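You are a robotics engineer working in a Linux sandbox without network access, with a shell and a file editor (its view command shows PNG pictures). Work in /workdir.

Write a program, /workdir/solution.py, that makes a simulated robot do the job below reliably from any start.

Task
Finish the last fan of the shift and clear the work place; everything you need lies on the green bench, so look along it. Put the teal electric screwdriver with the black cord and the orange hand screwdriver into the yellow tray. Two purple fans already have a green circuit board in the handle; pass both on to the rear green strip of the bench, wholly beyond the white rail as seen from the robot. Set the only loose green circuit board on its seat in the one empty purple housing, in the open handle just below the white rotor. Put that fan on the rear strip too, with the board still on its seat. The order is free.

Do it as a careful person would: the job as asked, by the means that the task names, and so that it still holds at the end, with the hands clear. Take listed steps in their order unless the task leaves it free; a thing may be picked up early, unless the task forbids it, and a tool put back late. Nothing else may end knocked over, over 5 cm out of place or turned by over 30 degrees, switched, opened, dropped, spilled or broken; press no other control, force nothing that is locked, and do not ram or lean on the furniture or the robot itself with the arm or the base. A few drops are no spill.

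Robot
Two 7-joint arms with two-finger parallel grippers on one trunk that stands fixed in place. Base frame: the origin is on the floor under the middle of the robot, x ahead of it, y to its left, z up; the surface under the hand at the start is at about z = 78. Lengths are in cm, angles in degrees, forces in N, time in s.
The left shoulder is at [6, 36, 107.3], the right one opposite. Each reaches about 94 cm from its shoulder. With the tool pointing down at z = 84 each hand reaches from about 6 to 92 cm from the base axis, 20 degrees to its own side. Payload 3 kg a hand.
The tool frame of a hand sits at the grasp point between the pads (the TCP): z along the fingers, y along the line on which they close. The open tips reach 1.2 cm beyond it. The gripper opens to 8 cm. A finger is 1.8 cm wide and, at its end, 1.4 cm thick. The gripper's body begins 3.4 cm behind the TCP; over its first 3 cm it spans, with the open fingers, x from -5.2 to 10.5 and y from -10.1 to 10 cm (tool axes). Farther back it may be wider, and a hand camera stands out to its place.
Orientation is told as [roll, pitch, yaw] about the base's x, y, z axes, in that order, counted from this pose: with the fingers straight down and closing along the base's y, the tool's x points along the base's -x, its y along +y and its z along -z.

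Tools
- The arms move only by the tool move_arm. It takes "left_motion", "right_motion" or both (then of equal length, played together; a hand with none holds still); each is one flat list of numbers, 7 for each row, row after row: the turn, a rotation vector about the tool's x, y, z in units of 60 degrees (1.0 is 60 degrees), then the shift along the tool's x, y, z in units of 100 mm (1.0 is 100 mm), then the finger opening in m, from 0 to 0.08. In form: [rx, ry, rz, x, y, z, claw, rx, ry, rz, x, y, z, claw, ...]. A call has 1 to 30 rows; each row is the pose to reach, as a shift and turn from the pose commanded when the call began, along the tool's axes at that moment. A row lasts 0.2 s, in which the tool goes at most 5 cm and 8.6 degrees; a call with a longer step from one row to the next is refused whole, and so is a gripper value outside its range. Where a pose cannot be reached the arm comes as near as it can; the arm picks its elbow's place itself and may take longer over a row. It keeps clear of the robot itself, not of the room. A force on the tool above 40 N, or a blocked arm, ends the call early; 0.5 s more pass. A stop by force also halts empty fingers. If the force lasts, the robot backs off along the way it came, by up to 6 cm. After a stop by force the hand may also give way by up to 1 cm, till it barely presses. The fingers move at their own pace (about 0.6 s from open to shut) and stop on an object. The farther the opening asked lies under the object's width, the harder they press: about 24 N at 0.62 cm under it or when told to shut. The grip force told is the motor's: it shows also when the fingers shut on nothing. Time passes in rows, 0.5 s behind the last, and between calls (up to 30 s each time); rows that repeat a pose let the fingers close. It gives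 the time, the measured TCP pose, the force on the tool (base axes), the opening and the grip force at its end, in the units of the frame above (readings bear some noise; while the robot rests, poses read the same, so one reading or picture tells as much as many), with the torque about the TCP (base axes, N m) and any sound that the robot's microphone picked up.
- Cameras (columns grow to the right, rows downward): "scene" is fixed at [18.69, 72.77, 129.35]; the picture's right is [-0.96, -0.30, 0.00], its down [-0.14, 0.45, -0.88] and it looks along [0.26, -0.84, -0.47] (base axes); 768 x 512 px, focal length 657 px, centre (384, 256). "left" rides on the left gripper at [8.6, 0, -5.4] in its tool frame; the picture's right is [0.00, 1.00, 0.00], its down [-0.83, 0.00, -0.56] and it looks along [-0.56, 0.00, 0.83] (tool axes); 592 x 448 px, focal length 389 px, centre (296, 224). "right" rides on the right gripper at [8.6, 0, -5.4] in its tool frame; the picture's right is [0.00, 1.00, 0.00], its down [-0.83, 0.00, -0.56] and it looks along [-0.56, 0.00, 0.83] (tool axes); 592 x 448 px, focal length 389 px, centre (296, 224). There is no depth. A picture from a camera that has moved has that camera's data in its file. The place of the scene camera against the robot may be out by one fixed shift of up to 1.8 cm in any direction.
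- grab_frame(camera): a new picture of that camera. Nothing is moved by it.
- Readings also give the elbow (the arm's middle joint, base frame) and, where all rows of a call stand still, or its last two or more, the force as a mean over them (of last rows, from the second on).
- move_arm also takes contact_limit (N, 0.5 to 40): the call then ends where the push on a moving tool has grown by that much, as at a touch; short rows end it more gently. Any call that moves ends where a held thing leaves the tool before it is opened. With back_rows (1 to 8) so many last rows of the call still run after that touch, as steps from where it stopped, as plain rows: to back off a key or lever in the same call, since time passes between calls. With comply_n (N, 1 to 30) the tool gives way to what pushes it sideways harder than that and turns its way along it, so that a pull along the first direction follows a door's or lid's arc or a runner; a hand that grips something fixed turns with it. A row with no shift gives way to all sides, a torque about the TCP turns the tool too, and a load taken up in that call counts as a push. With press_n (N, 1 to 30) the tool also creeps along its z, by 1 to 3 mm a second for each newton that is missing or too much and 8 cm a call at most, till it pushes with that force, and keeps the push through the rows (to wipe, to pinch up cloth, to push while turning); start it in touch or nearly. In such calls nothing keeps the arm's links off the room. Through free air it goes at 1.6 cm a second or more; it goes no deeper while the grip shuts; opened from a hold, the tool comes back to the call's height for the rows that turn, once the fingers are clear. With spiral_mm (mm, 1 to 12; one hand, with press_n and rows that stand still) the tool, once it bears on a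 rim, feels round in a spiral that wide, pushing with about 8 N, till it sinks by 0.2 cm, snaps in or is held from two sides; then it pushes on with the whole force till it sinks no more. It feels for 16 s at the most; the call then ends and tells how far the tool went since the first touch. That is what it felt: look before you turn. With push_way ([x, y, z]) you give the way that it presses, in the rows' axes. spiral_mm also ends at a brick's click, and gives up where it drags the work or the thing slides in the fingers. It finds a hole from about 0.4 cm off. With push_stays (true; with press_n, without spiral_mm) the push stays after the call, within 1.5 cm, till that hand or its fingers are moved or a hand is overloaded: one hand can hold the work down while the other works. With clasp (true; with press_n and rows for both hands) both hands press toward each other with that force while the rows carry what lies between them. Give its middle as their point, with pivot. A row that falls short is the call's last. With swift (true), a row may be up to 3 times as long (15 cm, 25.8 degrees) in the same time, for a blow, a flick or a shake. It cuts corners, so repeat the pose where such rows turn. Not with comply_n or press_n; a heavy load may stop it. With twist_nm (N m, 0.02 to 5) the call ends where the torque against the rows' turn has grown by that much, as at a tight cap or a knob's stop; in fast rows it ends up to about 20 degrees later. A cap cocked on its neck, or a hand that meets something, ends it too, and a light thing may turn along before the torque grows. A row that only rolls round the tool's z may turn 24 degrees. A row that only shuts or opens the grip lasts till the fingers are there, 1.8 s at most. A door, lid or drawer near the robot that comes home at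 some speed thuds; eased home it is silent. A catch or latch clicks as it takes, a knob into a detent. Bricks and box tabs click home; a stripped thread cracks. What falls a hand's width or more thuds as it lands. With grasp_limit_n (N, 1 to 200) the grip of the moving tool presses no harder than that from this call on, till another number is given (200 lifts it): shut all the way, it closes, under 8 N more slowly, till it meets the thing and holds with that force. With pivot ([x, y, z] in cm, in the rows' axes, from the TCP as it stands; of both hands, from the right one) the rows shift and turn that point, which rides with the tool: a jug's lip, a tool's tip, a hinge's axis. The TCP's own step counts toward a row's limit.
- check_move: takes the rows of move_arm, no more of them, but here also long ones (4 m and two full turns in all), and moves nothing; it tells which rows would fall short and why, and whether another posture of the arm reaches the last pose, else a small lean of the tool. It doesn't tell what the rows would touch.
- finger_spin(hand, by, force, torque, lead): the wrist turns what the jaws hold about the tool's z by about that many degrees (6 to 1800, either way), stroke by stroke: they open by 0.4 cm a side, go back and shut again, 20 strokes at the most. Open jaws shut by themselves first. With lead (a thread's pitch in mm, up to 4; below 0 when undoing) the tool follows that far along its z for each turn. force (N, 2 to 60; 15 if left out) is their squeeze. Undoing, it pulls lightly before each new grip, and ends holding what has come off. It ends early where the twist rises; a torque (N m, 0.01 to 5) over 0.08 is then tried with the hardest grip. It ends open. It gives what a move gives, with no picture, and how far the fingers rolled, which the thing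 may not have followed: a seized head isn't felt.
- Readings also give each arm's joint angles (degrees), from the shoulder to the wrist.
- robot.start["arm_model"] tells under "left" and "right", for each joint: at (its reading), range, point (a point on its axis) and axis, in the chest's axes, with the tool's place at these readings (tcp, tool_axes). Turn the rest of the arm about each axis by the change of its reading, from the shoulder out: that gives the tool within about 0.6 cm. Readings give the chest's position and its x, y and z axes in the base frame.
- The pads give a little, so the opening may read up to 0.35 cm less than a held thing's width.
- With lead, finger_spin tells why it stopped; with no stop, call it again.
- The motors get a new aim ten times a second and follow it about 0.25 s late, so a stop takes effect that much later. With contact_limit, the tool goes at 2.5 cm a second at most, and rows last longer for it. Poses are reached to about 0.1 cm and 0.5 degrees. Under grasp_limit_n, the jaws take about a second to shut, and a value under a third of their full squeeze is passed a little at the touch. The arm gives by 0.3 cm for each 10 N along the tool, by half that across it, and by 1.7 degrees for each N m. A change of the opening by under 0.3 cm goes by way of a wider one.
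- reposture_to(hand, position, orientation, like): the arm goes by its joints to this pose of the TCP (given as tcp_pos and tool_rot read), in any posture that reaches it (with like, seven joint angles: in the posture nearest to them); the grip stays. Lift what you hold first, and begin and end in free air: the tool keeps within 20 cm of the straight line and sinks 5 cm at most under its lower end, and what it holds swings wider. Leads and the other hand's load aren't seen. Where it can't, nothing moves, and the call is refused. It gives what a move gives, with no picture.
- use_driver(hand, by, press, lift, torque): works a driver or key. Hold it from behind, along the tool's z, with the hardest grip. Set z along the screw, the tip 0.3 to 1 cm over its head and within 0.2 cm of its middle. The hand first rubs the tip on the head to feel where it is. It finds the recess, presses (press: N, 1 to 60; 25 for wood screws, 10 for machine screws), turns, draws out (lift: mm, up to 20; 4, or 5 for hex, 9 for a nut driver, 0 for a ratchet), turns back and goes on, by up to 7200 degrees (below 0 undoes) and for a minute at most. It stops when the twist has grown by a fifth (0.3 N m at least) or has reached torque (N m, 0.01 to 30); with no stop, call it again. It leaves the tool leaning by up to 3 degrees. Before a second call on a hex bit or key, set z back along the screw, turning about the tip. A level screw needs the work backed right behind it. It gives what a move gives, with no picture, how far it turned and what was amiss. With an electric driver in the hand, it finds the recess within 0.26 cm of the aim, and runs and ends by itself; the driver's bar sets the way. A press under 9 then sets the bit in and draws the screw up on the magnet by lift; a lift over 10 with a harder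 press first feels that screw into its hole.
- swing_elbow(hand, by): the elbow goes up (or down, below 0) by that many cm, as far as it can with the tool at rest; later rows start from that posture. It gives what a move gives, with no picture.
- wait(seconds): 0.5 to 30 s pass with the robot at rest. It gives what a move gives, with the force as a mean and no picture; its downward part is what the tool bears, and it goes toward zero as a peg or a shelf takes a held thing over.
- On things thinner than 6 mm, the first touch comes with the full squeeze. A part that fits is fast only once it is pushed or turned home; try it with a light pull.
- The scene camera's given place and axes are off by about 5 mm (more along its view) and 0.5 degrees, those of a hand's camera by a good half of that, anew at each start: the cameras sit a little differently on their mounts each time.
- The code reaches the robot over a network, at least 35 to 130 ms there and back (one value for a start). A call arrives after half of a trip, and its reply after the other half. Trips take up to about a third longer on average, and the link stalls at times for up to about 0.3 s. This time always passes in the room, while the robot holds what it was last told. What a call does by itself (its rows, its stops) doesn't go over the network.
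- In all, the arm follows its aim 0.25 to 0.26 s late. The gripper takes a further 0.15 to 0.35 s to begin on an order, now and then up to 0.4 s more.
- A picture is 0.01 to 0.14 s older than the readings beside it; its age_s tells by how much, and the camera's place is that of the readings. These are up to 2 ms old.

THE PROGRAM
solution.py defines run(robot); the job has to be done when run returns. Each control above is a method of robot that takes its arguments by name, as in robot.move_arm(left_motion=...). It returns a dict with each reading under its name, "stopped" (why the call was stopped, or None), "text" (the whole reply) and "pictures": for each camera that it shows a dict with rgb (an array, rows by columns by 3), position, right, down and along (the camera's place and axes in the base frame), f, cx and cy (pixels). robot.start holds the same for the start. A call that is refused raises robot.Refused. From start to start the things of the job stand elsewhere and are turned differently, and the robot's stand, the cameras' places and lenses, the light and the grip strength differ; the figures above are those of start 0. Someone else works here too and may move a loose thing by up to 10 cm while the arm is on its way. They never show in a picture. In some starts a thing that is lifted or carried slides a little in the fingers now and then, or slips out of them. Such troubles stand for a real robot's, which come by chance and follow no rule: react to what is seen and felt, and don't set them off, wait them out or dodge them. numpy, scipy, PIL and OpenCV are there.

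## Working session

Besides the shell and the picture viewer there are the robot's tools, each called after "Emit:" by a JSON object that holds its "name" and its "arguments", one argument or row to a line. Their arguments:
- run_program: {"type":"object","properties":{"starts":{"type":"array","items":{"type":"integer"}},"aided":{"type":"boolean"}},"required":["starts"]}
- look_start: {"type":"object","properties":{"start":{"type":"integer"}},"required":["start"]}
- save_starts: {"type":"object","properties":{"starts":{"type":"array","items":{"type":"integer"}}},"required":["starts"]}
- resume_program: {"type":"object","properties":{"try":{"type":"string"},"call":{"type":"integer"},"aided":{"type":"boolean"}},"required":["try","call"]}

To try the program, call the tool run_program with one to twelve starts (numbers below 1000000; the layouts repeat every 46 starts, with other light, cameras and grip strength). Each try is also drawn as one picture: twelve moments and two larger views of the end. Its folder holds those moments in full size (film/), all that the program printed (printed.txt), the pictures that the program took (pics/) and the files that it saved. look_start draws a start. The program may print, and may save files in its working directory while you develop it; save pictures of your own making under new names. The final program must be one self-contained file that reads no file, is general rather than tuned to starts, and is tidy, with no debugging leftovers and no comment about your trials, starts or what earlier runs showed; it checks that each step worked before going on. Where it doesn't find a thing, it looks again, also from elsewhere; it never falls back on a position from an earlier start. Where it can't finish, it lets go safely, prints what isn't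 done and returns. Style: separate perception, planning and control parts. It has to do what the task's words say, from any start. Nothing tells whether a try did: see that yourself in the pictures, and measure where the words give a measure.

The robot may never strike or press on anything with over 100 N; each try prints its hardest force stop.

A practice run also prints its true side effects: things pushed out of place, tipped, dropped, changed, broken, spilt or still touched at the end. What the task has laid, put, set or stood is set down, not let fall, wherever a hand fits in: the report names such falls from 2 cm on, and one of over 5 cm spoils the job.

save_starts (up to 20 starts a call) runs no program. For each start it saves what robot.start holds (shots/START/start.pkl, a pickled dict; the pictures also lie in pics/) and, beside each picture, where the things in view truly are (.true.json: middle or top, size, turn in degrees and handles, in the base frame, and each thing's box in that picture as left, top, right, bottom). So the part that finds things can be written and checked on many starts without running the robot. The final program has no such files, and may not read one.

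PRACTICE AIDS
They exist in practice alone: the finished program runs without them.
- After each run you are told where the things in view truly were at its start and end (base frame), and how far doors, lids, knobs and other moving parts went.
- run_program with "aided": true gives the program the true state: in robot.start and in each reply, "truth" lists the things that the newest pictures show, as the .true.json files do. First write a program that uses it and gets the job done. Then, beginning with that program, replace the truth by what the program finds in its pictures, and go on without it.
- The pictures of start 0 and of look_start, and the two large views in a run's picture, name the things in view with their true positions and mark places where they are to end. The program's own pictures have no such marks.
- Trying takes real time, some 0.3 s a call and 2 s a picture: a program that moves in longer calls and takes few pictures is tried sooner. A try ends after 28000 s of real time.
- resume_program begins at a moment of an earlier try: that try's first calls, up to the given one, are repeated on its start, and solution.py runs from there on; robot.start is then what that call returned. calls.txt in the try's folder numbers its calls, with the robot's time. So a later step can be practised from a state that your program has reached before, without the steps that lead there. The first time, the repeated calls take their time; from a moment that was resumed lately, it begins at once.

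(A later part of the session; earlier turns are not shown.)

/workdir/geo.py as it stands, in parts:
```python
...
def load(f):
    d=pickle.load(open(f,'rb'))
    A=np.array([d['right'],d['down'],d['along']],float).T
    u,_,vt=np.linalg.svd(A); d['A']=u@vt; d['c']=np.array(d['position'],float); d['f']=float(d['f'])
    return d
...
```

```bash
cd /workdir; cat dev_exp1.py | tail -60; cat summ.py | head -30; python - <<'E'
import json,glob
for s in range(20):
    o={}
    for f in glob.glob(f'shots/{s}/pics/*.true.json'):
        j=json.load(open(f)); j=j if isinstance(j,list) else j.get('things',j)
        for t in j: o.setdefault(t['name'],t)
    if s==0:
        for n,t in o.items():
            if 'screw'!=n: print(n,t.get('centre') or t.get('top'),t.get('size'),t.get('yaw'))
    g=lambda n: (lambda t:'%5.1f %5.1f %4.0f'%(*(t.get('centre') or t.get('top'))[:2],t.get('yaw',0)) if t else '-')(o.get(n))
    print(s,'|'.join(g(n) for n in ('electric screwdriver','yellow tray','hand screwdriver','current fan housing','circuit board','rear bench strip')))
E
```

```text
    pinch=pose(x,-1.2,3.72+TIP_LENGTH,90+flip)
    A=pose(*ANCH[side]); rel=A.inverse()@pinch
    lift=[pose(*ANCH[side],0,0,-a)@rel for a in np.linspace(0,20,6)]
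    out=[pose(*ANCH[side],side*a,0,-20)@rel for a in np.linspace(0,sweep,int(sweep/5)+1)[1:]]
    return [F@p for p in lift+out]
def run(robot):
    arms={s:Arm(robot,s) for s in ('left','right')}
    L,R=arms['left'],arms['right']
    for o in robot.start['truth']: TR[o['name']]=o
    park={'left':pose(42,58,112),'right':pose(42,-58,112)}
    L.travel(park['left']); R.travel(pose(40,-10,116,0,20)); R.picture()
    o=TR['current fan housing']; F=pose(*o['centre'][:2],78,o['yaw'])
    arm=R
    if TR['circuit board']['centre'][1]+F.pos[1]>0: R.travel(park['right']); arm=L
    F=calibrate(arm,F)
    arm.fingers(1.2)
    F,v=refit(arm,F,F.yaw+90,'f0')
    for side,sweep in ((1,85),(-1,60)):
        p=reds(v,F); p=p[(abs(p[:,1]+1.2)<0.9)&(p[:,0]*side>0)&(abs(p[:,0])<2.2)]
        x=p[:,0].mean(); log('lead',side,x.round(2),len(p))
        paths=[lead_path(F,side,x,fl,sweep) for fl in (0,180)]
        def ok(path):
            q=[arm.kinematics.inverse(p) for p in path[::3]]
            return -99 if any(a is None for a in q) or np.abs(np.diff(q,axis=0)).max()>60 else arm.kinematics.slack(*path[::3],path[-1])
        path=max(paths,key=ok); log(' slack',[round(ok(p)) for p in paths])
        arm.travel(path[0].raised(1.5)); arm.settle(path[0].raised(1.5),0.08)
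        arm.move(path[0].raised(0.15),step=0.4); arm.settle(path[0],0.05); arm.picture(f'at{side}')
        arm.fingers(0,8)
        arm.move(*path[1:]); arm.picture(f'out{side}')
        arm.fingers(1.2); arm.move(arm.aim.raised(2.5),step=0.6)
        F,v=refit(arm,F,F.yaw+90,f'f{side}'); tlog(F,'wide display plug','narrow motor plug')
    # board
    arm.fingers(4)
    for k in range(2):
        o=TR['circuit board']; v=look(arm,o['centre'],18,o['yaw']+180,0)
    o=TR['circuit board']
    sc,p=search(BOARD,[v],near(np.array(o['centre']),2))[0]
    f=fit_outline(BOARD.edges,[v],p@BOARD.rest,LEVEL); B=f.pose; log('board',round(sc,2),round(f.support,2),fmt(B))
    grips=[pose(-0.4,0,0.95,fl) for fl in (180,0)]
    G=max(grips,key=lambda g:min(15,arm.kinematics.slack(B@g,F@SEAT@g)))
    arm.travel((B@G).raised(7)); v=arm.picture('hover')
    f=fit_outline(BOARD.edges,[v],B,LEVEL); log('board hover',round(f.support,2),fmt(f.pose))
    arm.move((B@G).raised(0.3),contact_limit=5); arm.settle(B@G,0.06)
    arm.fingers(0,8); log('width',arm.width)
    arm.move(arm.aim.raised(2),step=0.5)
    over=F@SEAT@G
    arm.travel(over.raised(8)); v1=arm.picture('o8')
    h=fit_outline(BOARD.edges,[v1],arm.tool@G.inverse(),FREE); log('held',round(h.support,2),fmt((arm.tool.inverse()@h.pose).inverse()))
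    arm.move(over.raised(3)); v2=arm.picture('o3')
    h=fit_outline(BOARD.edges,[v2],arm.tool@G.inverse(),FREE); G2=(arm.tool.inverse()@h.pose).inverse(); log('held',round(h.support,2),fmt(G2))
    for vs in ([v1],[v2],[v1,v2]):
        f=fit_outline(FAN.edges,vs,F,LEVEL); log('fan under',round(f.support,2),fmt(F.inverse()@f.pose))
    F2=f.pose
    goal=(F2@SEAT@G2).raised(1.1)
    arm.move(goal.raised(0.2),step=0.5); arm.settle(goal,0.025); log('at',fmt(goal.inverse()@arm.tool),arm.force); arm.picture('drop0')
    arm.fingers(3.5); arm.picture('drop1')
    arm.move(arm.aim.raised(3),step=0.6); arm.fingers(8)
    F,v=refit(arm,F,F.yaw+90,'end0'); v2=look(arm,F.world([0,-0.5,3]),15,F.yaw+180,25,'end1')
    f=fit_outline(FAN_SHELL,[v,v2],F,LEVEL)
    b=fit_outline(BOARD.edges,[v,v2],F@SEAT,FREE); log('seated',round(b.support,2),fmt((f.pose@SEAT).inverse()@b.pose)); tlog(F,'circuit board')
import pickle, json, glob, sys
import numpy as np, cv2
ids=sorted(int(p.split('/')[1]) for p in glob.glob('shots/*/start.pkl'))
names=set()
for i in ids:
    s=pickle.load(open(f'shots/{i}/start.pkl','rb'))
    T={}
    for c in ['scene','left','right']:
        for o in json.load(open(f'shots/{i}/pics/000_{c}.true.json'))['things']:
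            T[o['name']]=o; names.add(o['name'])
    def g(n):
        if n not in T: return '-'
        o=T[n]; c=o.get('centre',o.get('top')); return f"{c[0]:.0f},{c[1]:.0f},{c[2]:.1f}@{o['yaw']:.0f}"
    print(i,'strip',g('rear bench strip'),'E',g('electric screwdriver'),'T',g('yellow tray'),'H',g('hand screwdriver'),'RF',g('right finished fan housing'),'B',g('circuit board'),'F',g('current fan housing'),'S',g('screw tray'),'cam',np.round(s['pictures']['scene']['position']),s['chest position'][2])
print(names)
electric screwdriver [29.7, -26.0, 79.9] [5.2, 3.8, 22.6] 7.0
yellow tray [50.8, -39.7, 80.0] [22.0, 32.0, 4.0] -91.0
hand screwdriver [47.1, 21.3, 79.5] [20.4, 3.4, 3.1] -76.0
right finished fan housing [63.0, 18.7, 81.3] [7.8, 16.7, 5.0] -93.0
rear bench strip [84.0, 1.0, 78.0] [170.0, 26.0] -90.0
left finished fan housing [63.0, 28.0, 81.3] [7.8, 16.7, 5.0] -96.0
circuit board [56.3, -17.8, 78.4] [3.5, 2.8, 0.9] -155.0
current fan board seat [37.2, -0.2, 80.8] [3.8, 2.9] 56.0
current fan housing [36.5, -0.1, 80.5] [7.8, 16.7, 5.0] 56.0
display lead [61.3, 18.0, 82.4] None None
motor lead [62.2, 20.5, 82.6] None None
wide display plug [58.3, 18.7, 81.6] [0.5, 0.8, 0.7] 57.0
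fitted circuit board [62.3, 18.5, 82.1] [3.5, 2.8, 0.9] -93.0
narrow motor plug [60.6, 21.5, 81.5] [0.5, 0.6, 0.7] -93.0
0  29.7 -26.0    7| 50.8 -39.7  -91| 47.1  21.3  -76| 36.5  -0.1   56| 56.3 -17.8 -155| 84.0   1.0  -90
1  29.7 -26.0    7| 50.8 -39.7  -91| 28.2  21.5  -91| 42.0  -0.8   83| 43.3   8.2  -77| 84.0   1.0  -90
2  34.8 -25.9    7| 54.6 -41.8  -10| 55.1  30.9   89| 47.0   2.5  132| 60.7  -1.1 -145| 89.0   1.0  -90
3  29.8 -25.9    7| 51.9 -39.9  171| 42.9  17.9  -84| 34.8   1.4  -91| 53.5   0.7  171| 84.0   1.0  -90
4  34.7 -16.0    7| 55.8 -29.7  -91| 43.9  32.3 -175| 46.4  14.4  -68| 61.8   8.0  147| 89.0  11.0  -90
5  34.7 -21.0    7| 58.8 -36.6  176| 43.4  21.9   -8| 49.5   7.4 -135| 60.0  -7.8 -173| 89.0   6.0  -90
6  29.7 -26.0    7| 50.8 -39.7  -91| 47.3  36.3  -88| 38.2   9.8 -170| 46.7  10.2  -77| 84.0   1.0  -90
7  34.7 -21.0    7| 55.8 -34.7  -91| 51.9  35.0   96| 47.8  11.3 -124| 61.9 -12.7   79| 89.0   6.0  -90
8  34.7 -16.0    7| 55.8 -29.7  -91| 45.1  31.7    3| 38.6  11.8  -35| 61.9  14.2   77| 89.0  11.0  -90
9  34.7 -16.0    7| 54.7 -33.6  173| 40.6  28.1    0| 40.2  12.9 -110| 59.9   3.8  172| 89.0  11.0  -90
10  24.7 -20.9    7| 46.0 -38.1  178| 37.8  29.9  -74| 26.3   6.8    1| 52.8  10.7 -113| 79.0   6.0  -90
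11  24.8 -10.9    7| 44.8 -23.0  179| 35.1  34.9   28| 32.8  15.0  -89| 41.8  22.4  -97| 79.0  16.0  -90
12  24.7 -20.9    7| 45.5 -37.3  -93| 29.5  23.0  128| 29.7   7.6  -88| 51.6 -11.9 -173| 79.0   6.0  -90
13  24.8 -20.9    7| 45.8 -34.6  -91| 29.6  17.5 -160| 30.2   4.0 -107| 49.4  -7.7   91| 79.0   6.0  -90
14  29.7 -26.0    7| 50.8 -39.7  -91| 35.7  16.2   67| 37.8   0.0  -89| 52.2  -0.6   68| 84.0   1.0  -90
15  24.7 -20.9    7| 45.8 -34.7  -91| 43.8  21.6 -102| 39.4   4.4  -99| 50.5 -12.8   -1| 79.0   6.0  -90
16  24.7 -20.9    7| 45.8 -34.7  -91| 39.3  23.5   88| 35.0   2.5   94| 48.0  14.3  -22| 79.0   6.0  -90
17  34.7 -26.0    7| 55.8 -39.7  -91| 41.5  14.3  -46| 42.8   0.0  -89| 62.8  10.1  133| 89.0   1.0  -90
18  34.7 -21.0    7| 55.8 -34.7  -91| 40.3  25.4 -172| 38.4   9.2 -142| 57.0   1.2   96| 89.0   6.0  -90
19  34.7 -21.0    7| 55.8 -34.7  -91| 55.7  26.5   89| 39.8  13.4   79| 49.1   1.0   22| 89.0   6.0  -90
```

```bash
cd /workdir; ls; cat mk.sh; cat src/a_head.py src/b_models.py
```

```text
body.py
cal.pkl
cal0r.npy
cal2.pkl
crop.py
dev_collect.py
dev_exp1.py
dev_lib.py
dev_x.py
dv.py
geo.py
k1.py
leads.pkl
lib0.py
mk.sh
mont.py
pics
runs
sh.py
shots
solution.py
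src
start0
summ.py
t1.py
t10.py
t11.py
t12.py
t13.py
t14.py
t15.py
t16.py
t17.py
t18.py
t19.py
t2.py
t20.py
t21.py
t22.py
t23.py
t24.py
t25.py
t26.py
t27.py
t28.py
t29.py
t3.py
t30.py
t4.py
t5.py
t6.py
t7.py
t8.py
t9.py
v
#!/bin/bash
cat src/a_head.py src/b_models.py src/c0_view.py src/c1_fit.py src/c2_search.py src/d_plan.py src/e_control.py "$@" > solution.py
python -c "import ast;ast.parse(open('solution.py').read())"
"""Finish the last fan and clear the bench.

Lengths are in cm and angles in degrees, in the robot's base frame unless a name says otherwise.
The parts: geometry, models of the things, perception, planning, control, and the job itself.
"""
from dataclasses import dataclass, replace

import cv2
import numpy as np
from scipy import ndimage
from scipy.optimize import least_squares
from scipy.spatial.transform import Rotation

# ----------------------------------------------------------------------------------------------
# Geometry
# ----------------------------------------------------------------------------------------------

BENCH_Z = 78.0
TRAVEL_Z = BENCH_Z + 12.0
UP = np.array([0.0, 0.0, 1.0])
TOOL_DOWN = np.diag([-1.0, 1.0, -1.0])
CAMERA_OFFSET = np.array([8.6, 0.0, -5.4])
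CAMERA_AXIS = np.array([-0.5624, 0.0, 0.8269])
CAMERA_LEAN = 34.22
TIP_LENGTH = 1.2


def wrap(angle):
    return (angle + 180.0) % 360.0 - 180.0


def heading(yaw):
    return np.array([np.cos(np.radians(yaw)), np.sin(np.radians(yaw)), 0.0])


@dataclass(frozen=True)
class Pose:
    """A frame: its origin, and its turn as yaw about z after pitch about y after roll about x."""
    pos: np.ndarray
    yaw: float = 0.0
    pitch: float = 0.0
    roll: float = 0.0

    @staticmethod
    def of(pos, rot):
        roll, pitch, yaw = Rotation.from_matrix(rot).as_euler("xyz", degrees=True)
        return Pose(np.array(pos, float), yaw, pitch, roll)

    @property
    def rot(self):
        return Rotation.from_euler("xyz", [self.roll, self.pitch, self.yaw], degrees=True).as_matrix()

    @property
    def tool_axes(self):
        return self.rot @ TOOL_DOWN

    @property
    def tilt(self):
        return float(np.degrees(np.arccos(np.clip(self.rot[2, 2], -1.0, 1.0))))

    def world(self, points):
        return np.asarray(points, float) @ self.rot.T + self.pos

    def local(self, points):
        return (np.asarray(points, float) - self.pos) @ self.rot

    def __matmul__(self, other):
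        return Pose.of(self.world(other.pos), self.rot @ other.rot)

    def inverse(self):
        return Pose.of(self.local(np.zeros(3)), self.rot.T)

    def shifted(self, shift):
        return replace(self, pos=self.pos + shift)

    def raised(self, height):
        return self.shifted(UP * height)

    def at_height(self, z):
        return self.raised(z - self.pos[2])


def pose(x, y, z, yaw=0.0, pitch=0.0, roll=0.0):
    return Pose(np.array([x, y, z], float), yaw, pitch, roll)



def turn_between(first, second):
    return float(np.degrees(Rotation.from_matrix(first.rot.T @ second.rot).magnitude()))


def distance(first, second):
    return float(np.linalg.norm(first.pos - second.pos))

# ----------------------------------------------------------------------------------------------
# Models of the things, each in its own frame
# ----------------------------------------------------------------------------------------------

@dataclass(frozen=True)
class Patch:
    """Level points that should answer to a colour layer."""
    layer: str
    points: np.ndarray
    weight: float


@dataclass(frozen=True)
class Edge:
    """Points of an outline; the colour layer rises along their normals."""
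    layer: str
    points: np.ndarray
    normals: np.ndarray


def spread(low, high, spacing):
    count = max(1, round(abs(high - low) / spacing))
    return low + (high - low) * (np.arange(count) + 0.5) / count


def area(layer, xs, ys, z, spacing, weight=1.0):
    x, y = np.meshgrid(spread(*xs, spacing), spread(*ys, spacing))
    return Patch(layer, np.c_[x.ravel(), y.ravel(), np.full(x.size, z)], weight)


def circle_points(centre, radius, z, count, arc=(0.0, 360.0)):
    angles = np.radians(spread(*arc, (arc[1] - arc[0]) / count))
    return np.c_[centre[0] + radius * np.cos(angles), centre[1] + radius * np.sin(angles), np.full(count, z)]


def hoop(layer, centre, radius, z, count, weight=1.0, arc=(0.0, 360.0)):
    return Patch(layer, circle_points(centre, radius, z, count, arc), weight)


def line(layer, start, end, z, spacing=0.2):
    """A straight edge whose left side answers more strongly."""
    start, run = np.array(start, float), np.subtract(end, start)
    length = np.linalg.norm(run)
    points = start + np.outer(spread(0.0, 1.0, spacing / length), run)
    normal = np.array([-run[1], run[0], 0.0]) / length
    return [Edge(layer, np.c_[points, np.full(len(points), z)], np.tile(normal, (len(points), 1)))]


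def box(layer, xs, ys, z, inside=1, sides="SENW", spacing=0.15):
    """The edges of a rectangle that answers more (inside=1) or less (-1) than what is around it."""
    (x0, x1), (y0, y1) = xs, ys
    runs = {"S": ((x0, y0), (x1, y0)), "E": ((x1, y0), (x1, y1)), "N": ((x1, y1), (x0, y1)), "W": ((x0, y1), (x0, y0))}
    return [edge for side in sides for edge in line(layer, *runs[side][::inside], z, spacing)]


def ring(layer, centre, radius, z, inside=1, count=12, arc=(0.0, 360.0)):
    points = circle_points(centre, radius, z, count, arc)
    return [Edge(layer, points, inside * (np.array([*centre, z]) - points) / radius)]


@dataclass(frozen=True, eq=False)
class Model:
    """anchor is one telling point, grain how coarsely to search, outline discs (x, y, radius, top) that cover it."""
    name: str
    patches: list
    edges: list
    anchor: Patch
    grain: float
    outline: list
    rest: Pose = pose(0, 0, 0)


# The hand's frame is that of its Pose: x away from the camera, y across the fingers, z up from the grasp point.
NEAR_FACE = pose(0, 0, 0, pitch=-90.0)


def finger_blocks(gap):
    """The corners of each finger's pad and of its shank."""
    shapes = ([(-1.15, 0.0), (-1.15, 1.5), (0.8, 0.0), (0.8, 1.6)], [(0.7, 0.8), (0.7, 1.9), (3.4, 0.8), (3.4, 4.6)])
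    return [np.array([(x, side * (gap / 2 + y), z) for z, y in shape for x in (-width, width)])
            for side in (-1, 1) for shape, width in zip(shapes, (0.95, 1.2))]


def finger_edges(gap):
    """In the frame NEAR_FACE: each finger's tip and back against the bench, and the seam between it and its pad."""
    edges = []
    for side in (-1, 1):
        tip = [(-0.99, side * (gap / 2 + y)) for y in (0.8, 0.2)][::side]
        seam = [(z, side * (gap / 2 + 0.97)) for z in (-0.6, 0.45)][::side]
        back = [(z, side * (gap / 2 + 1.48)) for z in (0.45, -0.6)][::side]
        edges += line("ungreen", *tip, 0.78, 0.04) + line("light", *seam, 0.9, 0.08) + line("ungreen", *back, 0.9, 0.1)
    return edges


# A fan lies open side up on its head. x runs across the handle, y towards the head, z up from the foot.
HEAD = (0.0, 4.8)
POSTS = ((-0.139, 0.249), (0.562, -1.767))
BOSSES = ((2.815, 3.284), (-2.783, 3.237))


def wall_edge(side, inset, z, inside, low, high):
    """An edge along the top of a handle wall; the handle narrows towards its end."""
    return line("light", *[(side * (2.155 - inset + 0.0095 * y), y) for y in (low, high)][::side * inside], z, 0.3)


FAN_ENDS = [
    *(edge for boss in BOSSES for edge in ring("light", boss, 0.184, 3.605) + ring("light", boss, 0.077, 3.605, -1)),
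    *ring("light", HEAD, 3.54, 3.56, 1, 14, (245, 300)), *ring("light", HEAD, 3.4, 3.58, -1, 20, (245, 345)),
    *ring("light", HEAD, 3.005, 3.6, 1, 20, (250, 345)),
    *(edge for xs in ((1.25, 1.9), (-1.9, -1.25)) for edge in box("light", xs, (-8.235, -8.093), 3.56, sides="SN")),
    *box("light", (-0.95, 0.95), (-8.532, -8.424), 3.46, sides="SN"),
]
FAN_SHELL = [
    *FAN_ENDS,
    *(edge for side, high in ((1, -0.8), (-1, 1.6))
      for edge in wall_edge(side, 0.0, 3.61, 1, -7.9, high) + wall_edge(side, 0.177, 3.7, -1, -7.9, high)),
    *box("light", (-1.0, 0.9), (-2.4, -2.245), 3.36, sides="SN"), *box("light", (-0.9, 0.8), (0.727, 0.88), 3.36, sides="SN"),
]
# What the hand's camera sees of a fan while the hand holds a board over the seat.
FAN_ASLANT = FAN_ENDS + wall_edge(1, 0.177, 3.7, -1, -7.9, -2.8) + wall_edge(-1, 0.09, 3.7, 1, -7.9, -3.5)
EMPTY_SEAT = [
    *(edge for post in POSTS for edge in ring("light", post, 0.262, 3.065) + ring("light", post, 0.11, 3.065, -1)),
    *box("light", (-0.28, 0.5), (-0.845, -0.125), 2.39, -1),
]
FAN = Model(
    "fan",
    patches=[
        hoop("white", HEAD, 1.0, 5.0, 8, 2.0),
        hoop("pale", HEAD, 3.2, 3.8, 16),
        area("pale", (-1.5, 1.5), (-7.8, -2.8), 3.2, 1.0, 1.5),
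        area("pale", (-2.0, -1.9), (-8.0, 1.5), 3.6, 0.9), area("pale", (1.9, 2.0), (-8.0, 1.5), 3.6, 0.9),
        area("bench", (-2.8, -2.6), (-8.0, -0.5), 3.0, 0.8), area("bench", (2.6, 2.8), (-8.0, -0.5), 3.0, 0.8),
        area("bench", (-2.0, 2.0), (-9.1, -8.9), 3.0, 0.8),
        hoop("bench", HEAD, 4.4, 3.0, 10, 0.5, arc=(20, 160)),
    ],
    edges=FAN_SHELL + EMPTY_SEAT,
    anchor=hoop("white", HEAD, 0.0, 5.0, 1),
    grain=0.8,
    outline=[(*HEAD, 4.1, 5.0), *((x, y, 1.4, 4.2) for x in (-1.0, 1.0) for y in (-7.4, -5.6, -3.8, -2.0, -0.2))],
)

# The board's frame is in the middle of its plate's upper face, with x towards the USB socket.
RINGS = ((-0.31, 1.006), (0.395, -1.004))
CHIPS = (((-1.36, -0.76), (0.44, 0.92)), ((-0.25, 0.055), (0.3, 0.585)), ((-0.66, -0.175), (-1.205, -0.905)))
SOCKETS = (((-1.584, -0.955), (-1.1, -0.1)), ((0.98, 1.585), (-1.355, -0.552)))
USB, COIL = ((0.97, 1.96), (0.19, 1.01)), ((0.28, 0.713), (-0.17, 0.785))
BOARD = Model(
    "circuit board",
    patches=[
        *(hoop("warm", centre, 0.18, 0.0, 6, 0.5) for centre in RINGS),
        *(area("warm", *socket, 0.5, 0.25, 0.7) for socket in SOCKETS),
        area("warm", (0.4, 0.6), (-0.1, 0.7), 0.15, 0.15),
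        area("pale", (1.15, 1.85), (0.3, 0.9), 0.27, 0.25),
        *(area("dim", *chip, 0.1, 0.2, 0.4) for chip in CHIPS),
        area("cool", (-0.8, 0.1), (-0.75, 0.7), 0.0, 0.3, 0.7), area("cool", (0.9, 1.5), (-0.35, 0.0), 0.0, 0.2, 0.3),
        area("busy", (-1.4, 1.4), (-1.2, 1.2), 0.0, 0.5, 0.7),
        hoop("bare", (0.15, 0.0), 2.9, -0.2, 20, 2.0),
    ],
    edges=[
        *(edge for centre in RINGS for edge in ring("light", centre, 0.24, 0.0) + ring("light", centre, 0.11, 0.0, -1)),
        *box("ungreen", *CHIPS[0], 0.05, sides="EW"), *box("ungreen", *CHIPS[1], 0.14), *box("ungreen", *CHIPS[2], 0.09),
        *(edge for socket in SOCKETS for edge in box("light", *socket, 0.525)),
        *box("ungreen", *USB, 0.27),
        *box("warmth", *COIL, 0.15),
    ],
    anchor=hoop("warm", (0.5, 0.3), 0.0, 0.15, 1),
    grain=0.25,
    outline=[(0.15, 0.0, 2.2, 1.0)],
    rest=pose(0, 0, 0.44, pitch=12.0),
)
# What the hand's own camera sees of a held board, looking over the USB socket at a slant.
HELD_BOARD = [edge for layer, xs, ys, z, inside, sides in (
    ("ungreen", (1.05, 1.9), (0.156, 1.065), 0.15, 1, "SN"), ("ungreen", (0.89, 1.9), (0.3, 0.9), 0.27, 1, "W"),
    ("ungreen", (1.0, 1.535), (-1.3, -0.6), 0.0, 1, "E"), ("ungreen", (1.05, 1.55), (-1.355, -0.575), 0.525, 1, "SN"),
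    ("light", (0.966, 1.55), (-1.3, -0.6), 0.525, 1, "W"), ("warmth", (0.196, 0.68), (-0.158, 0.785), 0.15, 1, "SNW"),
    ("ungreen", (-0.25, 0.055), (0.29, 0.614), 0.14, 1, "SN"), ("ungreen", (-0.66, -0.175), (-1.24, -0.887), 0.09, 1, "SN"),
    ("light", (-1.51, -0.991), (-0.95, -0.25), 0.525, 1, "E"), ("light", (-1.511, -1.071), (-0.95, -0.25), 0.525, -1, "EW"),
) for edge in box(layer, xs, ys, z, inside, sides, 0.08)] + ring("warmth", RINGS[0], 0.256, 0.0, 1, 20)
SEAT = pose(0.169, -0.76, 3.165)

# Both screwdrivers have x towards the tip and z up from what they lie on.
ELECTRIC = Model(
    "electric screwdriver",
    patches=[
        area("teal", (2.2, 8.0), (-1.9, 0.9), 3.0, 0.9, 2.0), area("teal", (-6.0, -1.0), (1.3, 2.1), 3.0, 0.8),
        area("teal", (-6.0, -1.0), (-2.2, -1.6), 2.8, 0.8, 0.5), area("teal", (-6.8, -5.8), (-1.2, 0.8), 2.8, 0.7, 0.5),
        area("white", (-4.0, -1.2), (-0.1, 0.8), 3.8, 0.7), area("dark", (9.6, 11.0), (-1.4, 0.5), 2.8, 0.7),
        area("bench", (-6.0, 11.0), (-3.9, -3.7), 1.5, 1.0, 0.7), area("bench", (7.0, 15.0), (2.0, 2.2), 1.5, 1.0, 0.5),
    ],
    edges=[
        *line("teal", (1.0, -2.33), (6.0, -2.25), 1.9, 0.3), *line("teal", (7.5, 1.35), (1.5, 1.5), 1.9, 0.3),
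        *line("teal", (-2.0, 2.57), (-4.8, 2.55), 1.9, 0.3), *line("teal", (-5.0, -2.55), (-3.2, -2.6), 1.9, 0.3),
        *line("teal", (8.85, -1.7), (8.85, -0.9), 2.6), *line("teal", (8.85, 0.0), (8.85, 0.8), 2.6),
        *line("teal", (-7.25, 0.2), (-7.25, -1.1), 2.3),
        *box("teal", (-4.2, -0.92), (-1.0, 0.95), 3.8, -1, spacing=0.3),
    ],
    anchor=hoop("teal", (5.0, -0.45), 0.0, 3.0, 1),
    grain=1.0,
    outline=[(-10.0, 0.6, 1.9, 2.5), (-7.0, 0.3, 2.3, 3.8), *((x, 0.0, 3.1, 3.8) for x in (-4.0, -1.5, 1.0, 4.0)),
             (7.0, -0.45, 2.1, 3.7), (10.0, -0.45, 1.8, 3.4), (13.0, -0.45, 1.2, 2.5), (15.7, -0.45, 1.2, 2.2)],
)
MANUAL = Model(
    "hand screwdriver",
    patches=[
        area("orange", (-10.4, -9.2), (-1.2, 1.2), 2.2, 0.5), area("orange", (-2.3, -0.3), (-1.0, 1.0), 2.2, 0.5, 2.0),
        area("drab", (-8.6, -3.0), (-1.1, 1.1), 2.4, 0.7, 2.0), area("drab", (1.0, 8.0), (-0.1, 0.1), 1.4, 0.7, 0.5),
        area("bench", (-10.0, 8.0), (2.2, 2.4), 1.5, 1.2, 0.5), area("bench", (-10.0, 8.0), (-2.4, -2.2), 1.5, 1.2, 0.5),
    ],
    edges=[
        *box("orange", (-2.5, -0.05), (-0.7, 0.7), 2.3, sides="W"), *line("orange", (-0.05, 0.4), (-0.05, 0.9), 1.6),
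        *line("orange", (-0.05, -0.9), (-0.05, -0.4), 1.6), *line("orange", (-10.65, 0.5), (-10.65, -0.5), 1.6),
        *box("orange", (-2.3, -0.5), (-1.3, 1.3), 1.5, sides="SN"),
        *box("ungreen", (-9.5, -5.0), (-1.62, 1.62), 1.55, sides="SN", spacing=0.3),
        *box("ungreen", (0.8, 8.2), (-0.28, 0.24), 1.4, sides="SN", spacing=0.5),
    ],
    anchor=hoop("orange", (-1.3, 0.0), 0.0, 2.2, 1),
    grain=0.7,
    outline=[*((x, 0.0, 1.9, 3.2) for x in (-9.0, -6.5, -4.0, -1.5)), *((x, 0.0, 1.1, 1.8) for x in (1.0, 3.0, 5.0, 7.0, 9.0))],
)

# The tray and the box of screws have y along their length.
TRAY_FLOOR = 0.3
TRAY = Model(
    "yellow tray",
    patches=[
        *(area("yellow", (x - 0.2, x + 0.2), (-14.0, 14.0), 4.0, 2.0) for x in (-10.2, 10.2)),
        *(area("yellow", (-9.0, 9.0), (y - 0.2, y + 0.2), 4.0, 2.0) for y in (-15.2, 15.2)),
        *(area("unyellow", (x - 0.2, x + 0.2), (-14.0, 14.0), 4.0, 2.0, 0.5) for x in (-12.0, 12.0)),
        *(area("unyellow", (-9.0, 9.0), (y - 0.2, y + 0.2), 4.0, 2.0, 0.5) for y in (-17.0, 17.0)),
    ],
    edges=[*box("yellow", (-11.0, 11.0), (-13.0, 13.0), 3.9, sides="EW", spacing=1.0),
           *box("yellow", (-8.0, 8.0), (-16.0, 16.0), 3.9, sides="SN", spacing=1.0)],
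    anchor=hoop("yellow", (0.0, 0.0), 0.0, TRAY_FLOOR, 1),
    grain=2.0,
    outline=[(x, y, 2.8, 4.0) for x in np.linspace(-8.7, 8.7, 6) for y in np.linspace(-13.7, 13.7, 9)],
)
SCREW_BOX = Model(
    "box of screws",
    patches=[
        area("drab", (-4.2, 4.2), (-7.0, 7.0), 2.8, 1.2, 3.0), area("busy", (-3.5, 3.5), (-6.5, 6.5), 2.5, 1.5),
        *(area("bench", (x - 0.2, x + 0.2), (-7.0, 7.0), 2.0, 1.2, 0.5) for x in (-5.4, 5.4)),
        *(area("bench", (-4.0, 4.0), (y - 0.2, y + 0.2), 2.0, 1.2, 0.5) for y in (-8.2, 8.2)),
    ],
    edges=[],
    anchor=hoop("drab", (0.0, 0.0), 0.0, 2.8, 1),
    grain=1.5,
    outline=[(x, y, 1.7, 3.0) for x in np.linspace(-3.1, 3.1, 4) for y in np.linspace(-6.0, 6.0, 7)],
)
RAIL_HALF_WIDTH, RAIL_HEIGHT = 1.5, 0.8
```

```bash
cd /workdir; cat src/c0_view.py src/c1_fit.py src/c2_search.py
```

```text
# ----------------------------------------------------------------------------------------------
# Perception
# ----------------------------------------------------------------------------------------------

def ramp(values, low, high):
    return np.clip((values - low) / (high - low), 0.0, 1.0)


def colour_layers(rgb):
    """For each name, how well each pixel answers to it, mostly from 0 to 1."""
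    red, green, blue = cv2.split(rgb.astype(np.float32))
    light = (red + green + blue) / 3.0
    level = light + 15.0
    greenness = np.minimum(green - red, green - blue) / level
    warmth = (red - blue) / level
    mean = cv2.GaussianBlur(light, (0, 0), 1.5)
    busy = ramp(np.sqrt(cv2.GaussianBlur((light - mean) ** 2, (0, 0), 1.5)) / (mean + 15.0), 0.03, 0.12)
    bench = ramp(greenness, 0.02, 0.08)
    neutral = (1.0 - bench) * ramp(np.abs(warmth), 0.45, 0.25)
    warm = ramp(warmth, 0.0, 0.12) * ramp(greenness, 0.2, 0.1)
    yellow = ramp(warmth, 0.25, 0.6) * ramp(green / (red + 1.0), 0.72, 0.82)
    return {
        "light": light / 255.0,
        "warmth": warmth,
        "ungreen": -np.clip(greenness, -0.1, 0.25) * 3.0,
        "bench": bench,
        "bare": bench * (1.0 - busy),
        "busy": busy,
        "dark": ramp(light, 85.0, 55.0) * ramp(greenness, 0.3, 0.15),
        "pale": neutral * ramp(light, 40.0, 75.0),
        "white": neutral * ramp(light, 110.0, 160.0),
        "drab": neutral * ramp(light, 200.0, 150.0),
        "dim": ramp(light / (cv2.GaussianBlur(light, (0, 0), 8.0) + 1.0), 1.0, 0.85),
        "warm": warm,
        "cool": 1.0 - warm,
        "yellow": yellow,
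        "unyellow": 1.0 - yellow,
        "orange": ramp(warmth, 0.25, 0.5) * ramp(green / (red + 1.0), 0.82, 0.72),
        "red": ramp((red - np.maximum(green, blue)) / level, 0.25, 0.5) * ramp((green - blue) / level, 0.25, 0.15),
        "teal": ramp(-warmth, 0.3, 0.55) * ramp((blue - green) / level, 0.0, 0.1),
    }


class View:
    """One picture of a hand's camera. mount is that camera's correction: a shift, then a turn."""

    def __init__(self, picture, tool, gap, mount):
        self.rgb = np.asarray(picture["rgb"])
        self.tool, self.gap, self.mount = tool, gap, mount
        self.told_position = tool.pos + tool.tool_axes @ CAMERA_OFFSET
        self.told_axes = Rotation.from_matrix(np.array([picture[k] for k in ("right", "down", "along")]).T).as_matrix()
        self.focal = float(picture["f"])
        self.centre = np.array([picture["cx"], picture["cy"]], float) - 0.5
        self.layers = colour_layers(self.rgb)
        self.clear = self.mask(finger_blocks(gap))

    def mask(self, blocks):
        """The pixels that none of these blocks, given by their corners in the hand's frame, hides."""
        clear = np.ones(self.rgb.shape[:2], np.uint8)
        for corners in blocks:
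            cv2.fillConvexPoly(clear, cv2.convexHull(self.project(self.tool.world(corners)).round().astype(np.int32)), 0)
        clear[:2], clear[-2:], clear[:, :2], clear[:, -2:] = 0, 0, 0, 0
        return clear.astype(bool)

    def camera(self, mount=None):
        mount = self.mount if mount is None else mount
        return (self.told_position + self.told_axes @ mount[:3],
                self.told_axes @ Rotation.from_rotvec(mount[3:], degrees=True).as_matrix())

    def project(self, points, mount=None):
        position, axes = self.camera(mount)
        seen = (points - position) @ axes
        return self.centre + self.focal * seen[..., :2] / np.maximum(seen[..., 2:], 0.5)

    def onto_level(self, pixels, z):
        position, axes = self.camera()
        rays = np.c_[(pixels - self.centre) / self.focal, np.ones(len(pixels))] @ axes.T
        return position + rays * ((z - position[2]) / np.minimum(rays[:, 2], -0.05))[:, None]

    def indices(self, pixels):
        height, width = self.clear.shape
        return (np.clip(pixels[..., 1] + 0.5, 0, height - 1).astype(np.intp),
                np.clip(pixels[..., 0] + 0.5, 0, width - 1).astype(np.intp))

    def shows(self, points):
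        return self.clear[self.indices(self.project(points))]

    def sample(self, layer, pixels):
        return ndimage.map_coordinates(self.layers[layer], [pixels[..., 1], pixels[..., 0]], order=1, mode="nearest")


@dataclass(frozen=True)
class Fit:
    """A thing's pose, and the share of its outline that the pictures bore out."""
    pose: Pose
    support: float


def find_edge(view, edge, place, reach):
    """Look along an edge's normals for its true place in a picture, up to reach cm either way."""
    pixels = view.project(place.world(edge.points))
    across = (view.project(place.world(edge.points + 0.01 * edge.normals)) - pixels) / 0.01
    along = view.project(place.world(edge.points + 0.01 * np.cross(UP, edge.normals))) - pixels
    normals = along[:, ::-1] * [1.0, -1.0] / np.linalg.norm(along, axis=1, keepdims=True)
    scale = np.sum(normals * across, axis=1)
    normals *= np.sign(scale)[:, None]
    span = max(2.0, reach * float(np.median(np.abs(scale))))
    offsets = np.arange(-np.ceil(span) - 1.5, np.ceil(span) + 1.6, 0.5)
    probes = pixels[:, None] + offsets[:, None] * normals[:, None]
    profile = sum(view.sample(edge.layer, probes + side * normals[:, None, ::-1] * [1.0, -1.0]) for side in (-1, 0, 1)) / 3
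    slope = ndimage.gaussian_filter1d(profile, 1.4, order=1, mode="nearest") * 2.0
    left, middle, right = slope[:, 1:-3], slope[:, 2:-2], slope[:, 3:-1]
    merit = middle * ((middle >= left) & (middle > right)) * np.exp(-0.5 * (offsets[2:-2] / span) ** 2)
    best = np.arange(len(pixels)), merit.argmax(axis=1)
    left, middle, right = left[best], middle[best], right[best]
    found = offsets[2:-2][best[1]] + 0.25 * (right - left) / np.maximum(2 * middle - left - right, 1e-6)
    seen = view.clear[view.indices(probes)].all(axis=1)
    weights = ramp(merit[best], 0.008, 0.04) * seen
    return pixels + normals * (found * (weights > 0))[:, None], normals, weights, seen


def gauss_newton_step(misses, values, weights, tolerance, expected, leeway):
    """One step of a fit that discounts misses beyond the tolerance and leans towards expected values."""
    now = misses(values)
    jacobian = np.array([misses(values + 1e-3 * nudge) - now for nudge in np.diag(leeway)]).T / 1e-3
    weighted = jacobian.T * (weights / (1.0 + (now / tolerance) ** 2))
    step = np.linalg.solve(weighted @ jacobian + np.eye(len(values)), weighted @ now + (values - expected) / leeway)
    return values - step * leeway


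FLAT = np.array([1.0, 1.0, 0.0, 1.0, 0.0, 0.0])
LEVEL = np.array([1.0, 1.0, 1.0, 1.0, 0.0, 0.0])
FREE = np.ones(6)
MOUNT_LEEWAY = np.array([0.3, 0.3, 0.3, 0.15, 0.15, 0.15])


def fit_outline(edges, views, place, freedom=FLAT, reaches=(0.25, 0.12, 0.07, 0.05), calibrate=False):
    """Bring a pose to where the edges meet the pictures; with calibrate, the camera's mount too."""
    points = np.vstack([edge.points for edge in edges])
    state = np.r_[place.pos, place.yaw, place.pitch, place.roll, views[0].mount]
    free = np.flatnonzero(np.r_[freedom, np.full(6, calibrate)])
    start, leeway = state.copy(), np.array([2.0, 2.0, 1.0, 20.0, 10.0, 10.0, *MOUNT_LEEWAY])
    start[6:] *= not calibrate

    def misses(values, matches):
        state[free] = values
        world = pose(*state[:6]).world(points)
        return np.array([np.sum((view.project(world, state[6:] if calibrate else None) - pixels) * normals, axis=1)
                         for view, (pixels, normals, _, _) in zip(views, matches)])

    for reach in reaches:
        found = [[find_edge(view, edge, pose(*state[:6]), reach) for edge in edges] for view in views]
        matches = [[np.concatenate(part) for part in zip(*in_view)] for in_view in found]
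        weights = np.array([match[2] for match in matches])
        for _ in range(3):
            state[free] = gauss_newton_step(lambda values: misses(values, matches).ravel(), state[free], weights.ravel(),
                                            max(0.5, 6.0 * reach), start[free], leeway[free])
        if calibrate:
            views[0].mount[:] = state[6:]
    borne_out = (np.abs(misses(state[free], matches)) < 1.2) & (weights > 0.2)
    seen = np.array([match[3] for match in matches])
    return Fit(pose(*state[:6]), float(borne_out.sum() / max(seen.sum(), 0.4 * seen.size)))



def snap_outline(edges, views, place, radius, freedom=FLAT, turns=(0.0,), tries=3):
    """The best fit within a radius of a pose, from the few shifts at which the edges show most contrast."""
    steps = np.arange(-radius, radius + 0.01, 0.08)
    shifts = np.stack([*np.meshgrid(steps, steps), np.zeros((len(steps),) * 2)], axis=-1)
    contrast = np.zeros((len(turns), *shifts.shape[:2]))
    for turn, scores in zip(turns, contrast):
        turned = replace(place, yaw=place.yaw + turn)
        for view in views:
            for edge in edges:
                inner, outer = (view.sample(edge.layer, view.project(turned.world(edge.points + side * edge.normals) + shifts[:, :, None]))
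                                for side in (0.05, -0.05))
                scores += np.clip(inner - outer, -0.15, 0.15).sum(axis=-1)
    peaks = np.argwhere(contrast == ndimage.maximum_filter(contrast, (3, 5, 5)))
    peaks = peaks[np.argsort(-contrast[tuple(peaks.T)])[:tries]]
    starts = [replace(place, yaw=place.yaw + turns[k]).shifted(shifts[row, column]) for k, row, column in peaks]
    return max((fit_outline(edges, views, start, freedom) for start in starts), key=lambda fit: fit.support)

def agreement(model, views, places, level):
    """How well the pictures agree, from 0 to 1, with a model lying at each (x, y, yaw)."""
    points = model.rest.world(np.vstack([patch.points for patch in model.patches])).astype(np.float32)
    cos, sin = np.cos(np.radians(places[:, 2:])), np.sin(np.radians(places[:, 2:]))
    world = np.stack(np.broadcast_arrays(places[:, :1] + cos * points[:, 0] - sin * points[:, 1],
                                         places[:, 1:2] + sin * points[:, 0] + cos * points[:, 1],
                                         level + points[:, 2]), axis=-1)
    ends = np.cumsum([len(patch.points) for patch in model.patches])
    total, seen = np.full(world.shape[:2], 0.004, np.float32), np.full(world.shape[:2], 0.01, np.float32)
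    for view in views:
        near = np.flatnonzero(view.shows(world[:, ::12]).any(axis=1))
        rows, columns = view.indices(view.project(world[near]))
        clear = view.clear[rows, columns]
        values = [view.layers[patch.layer][rows[:, end - len(patch.points):end], columns[:, end - len(patch.points):end]]
                  for patch, end in zip(model.patches, ends)]
        total[near] += np.hstack(values) * clear
        seen[near] += clear
    weights = np.concatenate([np.full(len(patch.points), patch.weight / len(patch.points)) for patch in model.patches])
    return (total / seen) @ weights / weights.sum()


def seeds(model, views, level, allowed):
    """Places (x, y, yaw) that put the model's anchor on a pixel of its colour."""
    anchor = model.rest.world(model.anchor.points[0])
    spots = []
    for view in views:
        rows, columns = np.nonzero((view.layers[model.anchor.layer] > 0.6) & view.clear)
        spots.append(view.onto_level(np.c_[columns, rows], level + anchor[2])[:, :2])
    spots = np.unique(np.round(np.vstack(spots) / model.grain), axis=0) * model.grain
    spots = spots[allowed(spots)]
    turned = [np.c_[spots - pose(0, 0, 0, yaw).world(anchor)[:2], np.full(len(spots), yaw)] for yaw in range(0, 360, 12)]
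    return np.vstack(turned)


def climb(model, views, place, level):
    """The best agreement near a place, and where it is."""
    moves = np.array(np.meshgrid(*[(0.0, -1.0, 1.0)] * 3)).reshape(3, -1).T
    for size in (0.5, 0.5, 0.5, 0.25, 0.25, 0.25, 0.12, 0.12):
        places = place + moves * size * [model.grain, model.grain, 10.0]
        scores = agreement(model, views, places, level)
        place = places[scores.argmax()]
    return float(scores.max()), place


def search(model, views, allowed, count=1, level=BENCH_Z):
    """The best separate matches of a model as (agreement, pose); allowed(points) picks where to look."""
    places = seeds(model, views, level, allowed)
    if not len(places):
        return []
    scores = np.concatenate([agreement(model, views, part, level) for part in np.array_split(places, len(places) // 3000 + 1)])
    found = []
    for _ in range(count + 4):
        if scores.max() <= 0.0:
            break
        place = places[scores.argmax()]
        found.append(climb(model, views, place, level))
        scores[(np.linalg.norm(places[:, :2] - place[:2], axis=1) < 4.0 * model.grain)
               & (np.abs(wrap(places[:, 2] - place[2])) < 40.0)] = 0.0
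    matches = []
    for score, (x, y, yaw) in sorted(found, key=lambda match: -match[0]):
        place = pose(x, y, level, wrap(yaw))
        if all(np.linalg.norm(place.world(model.anchor.points) - other.world(model.anchor.points)) > 5.0 for _, other in matches):
            matches.append((score, place))
    return matches[:count]
```

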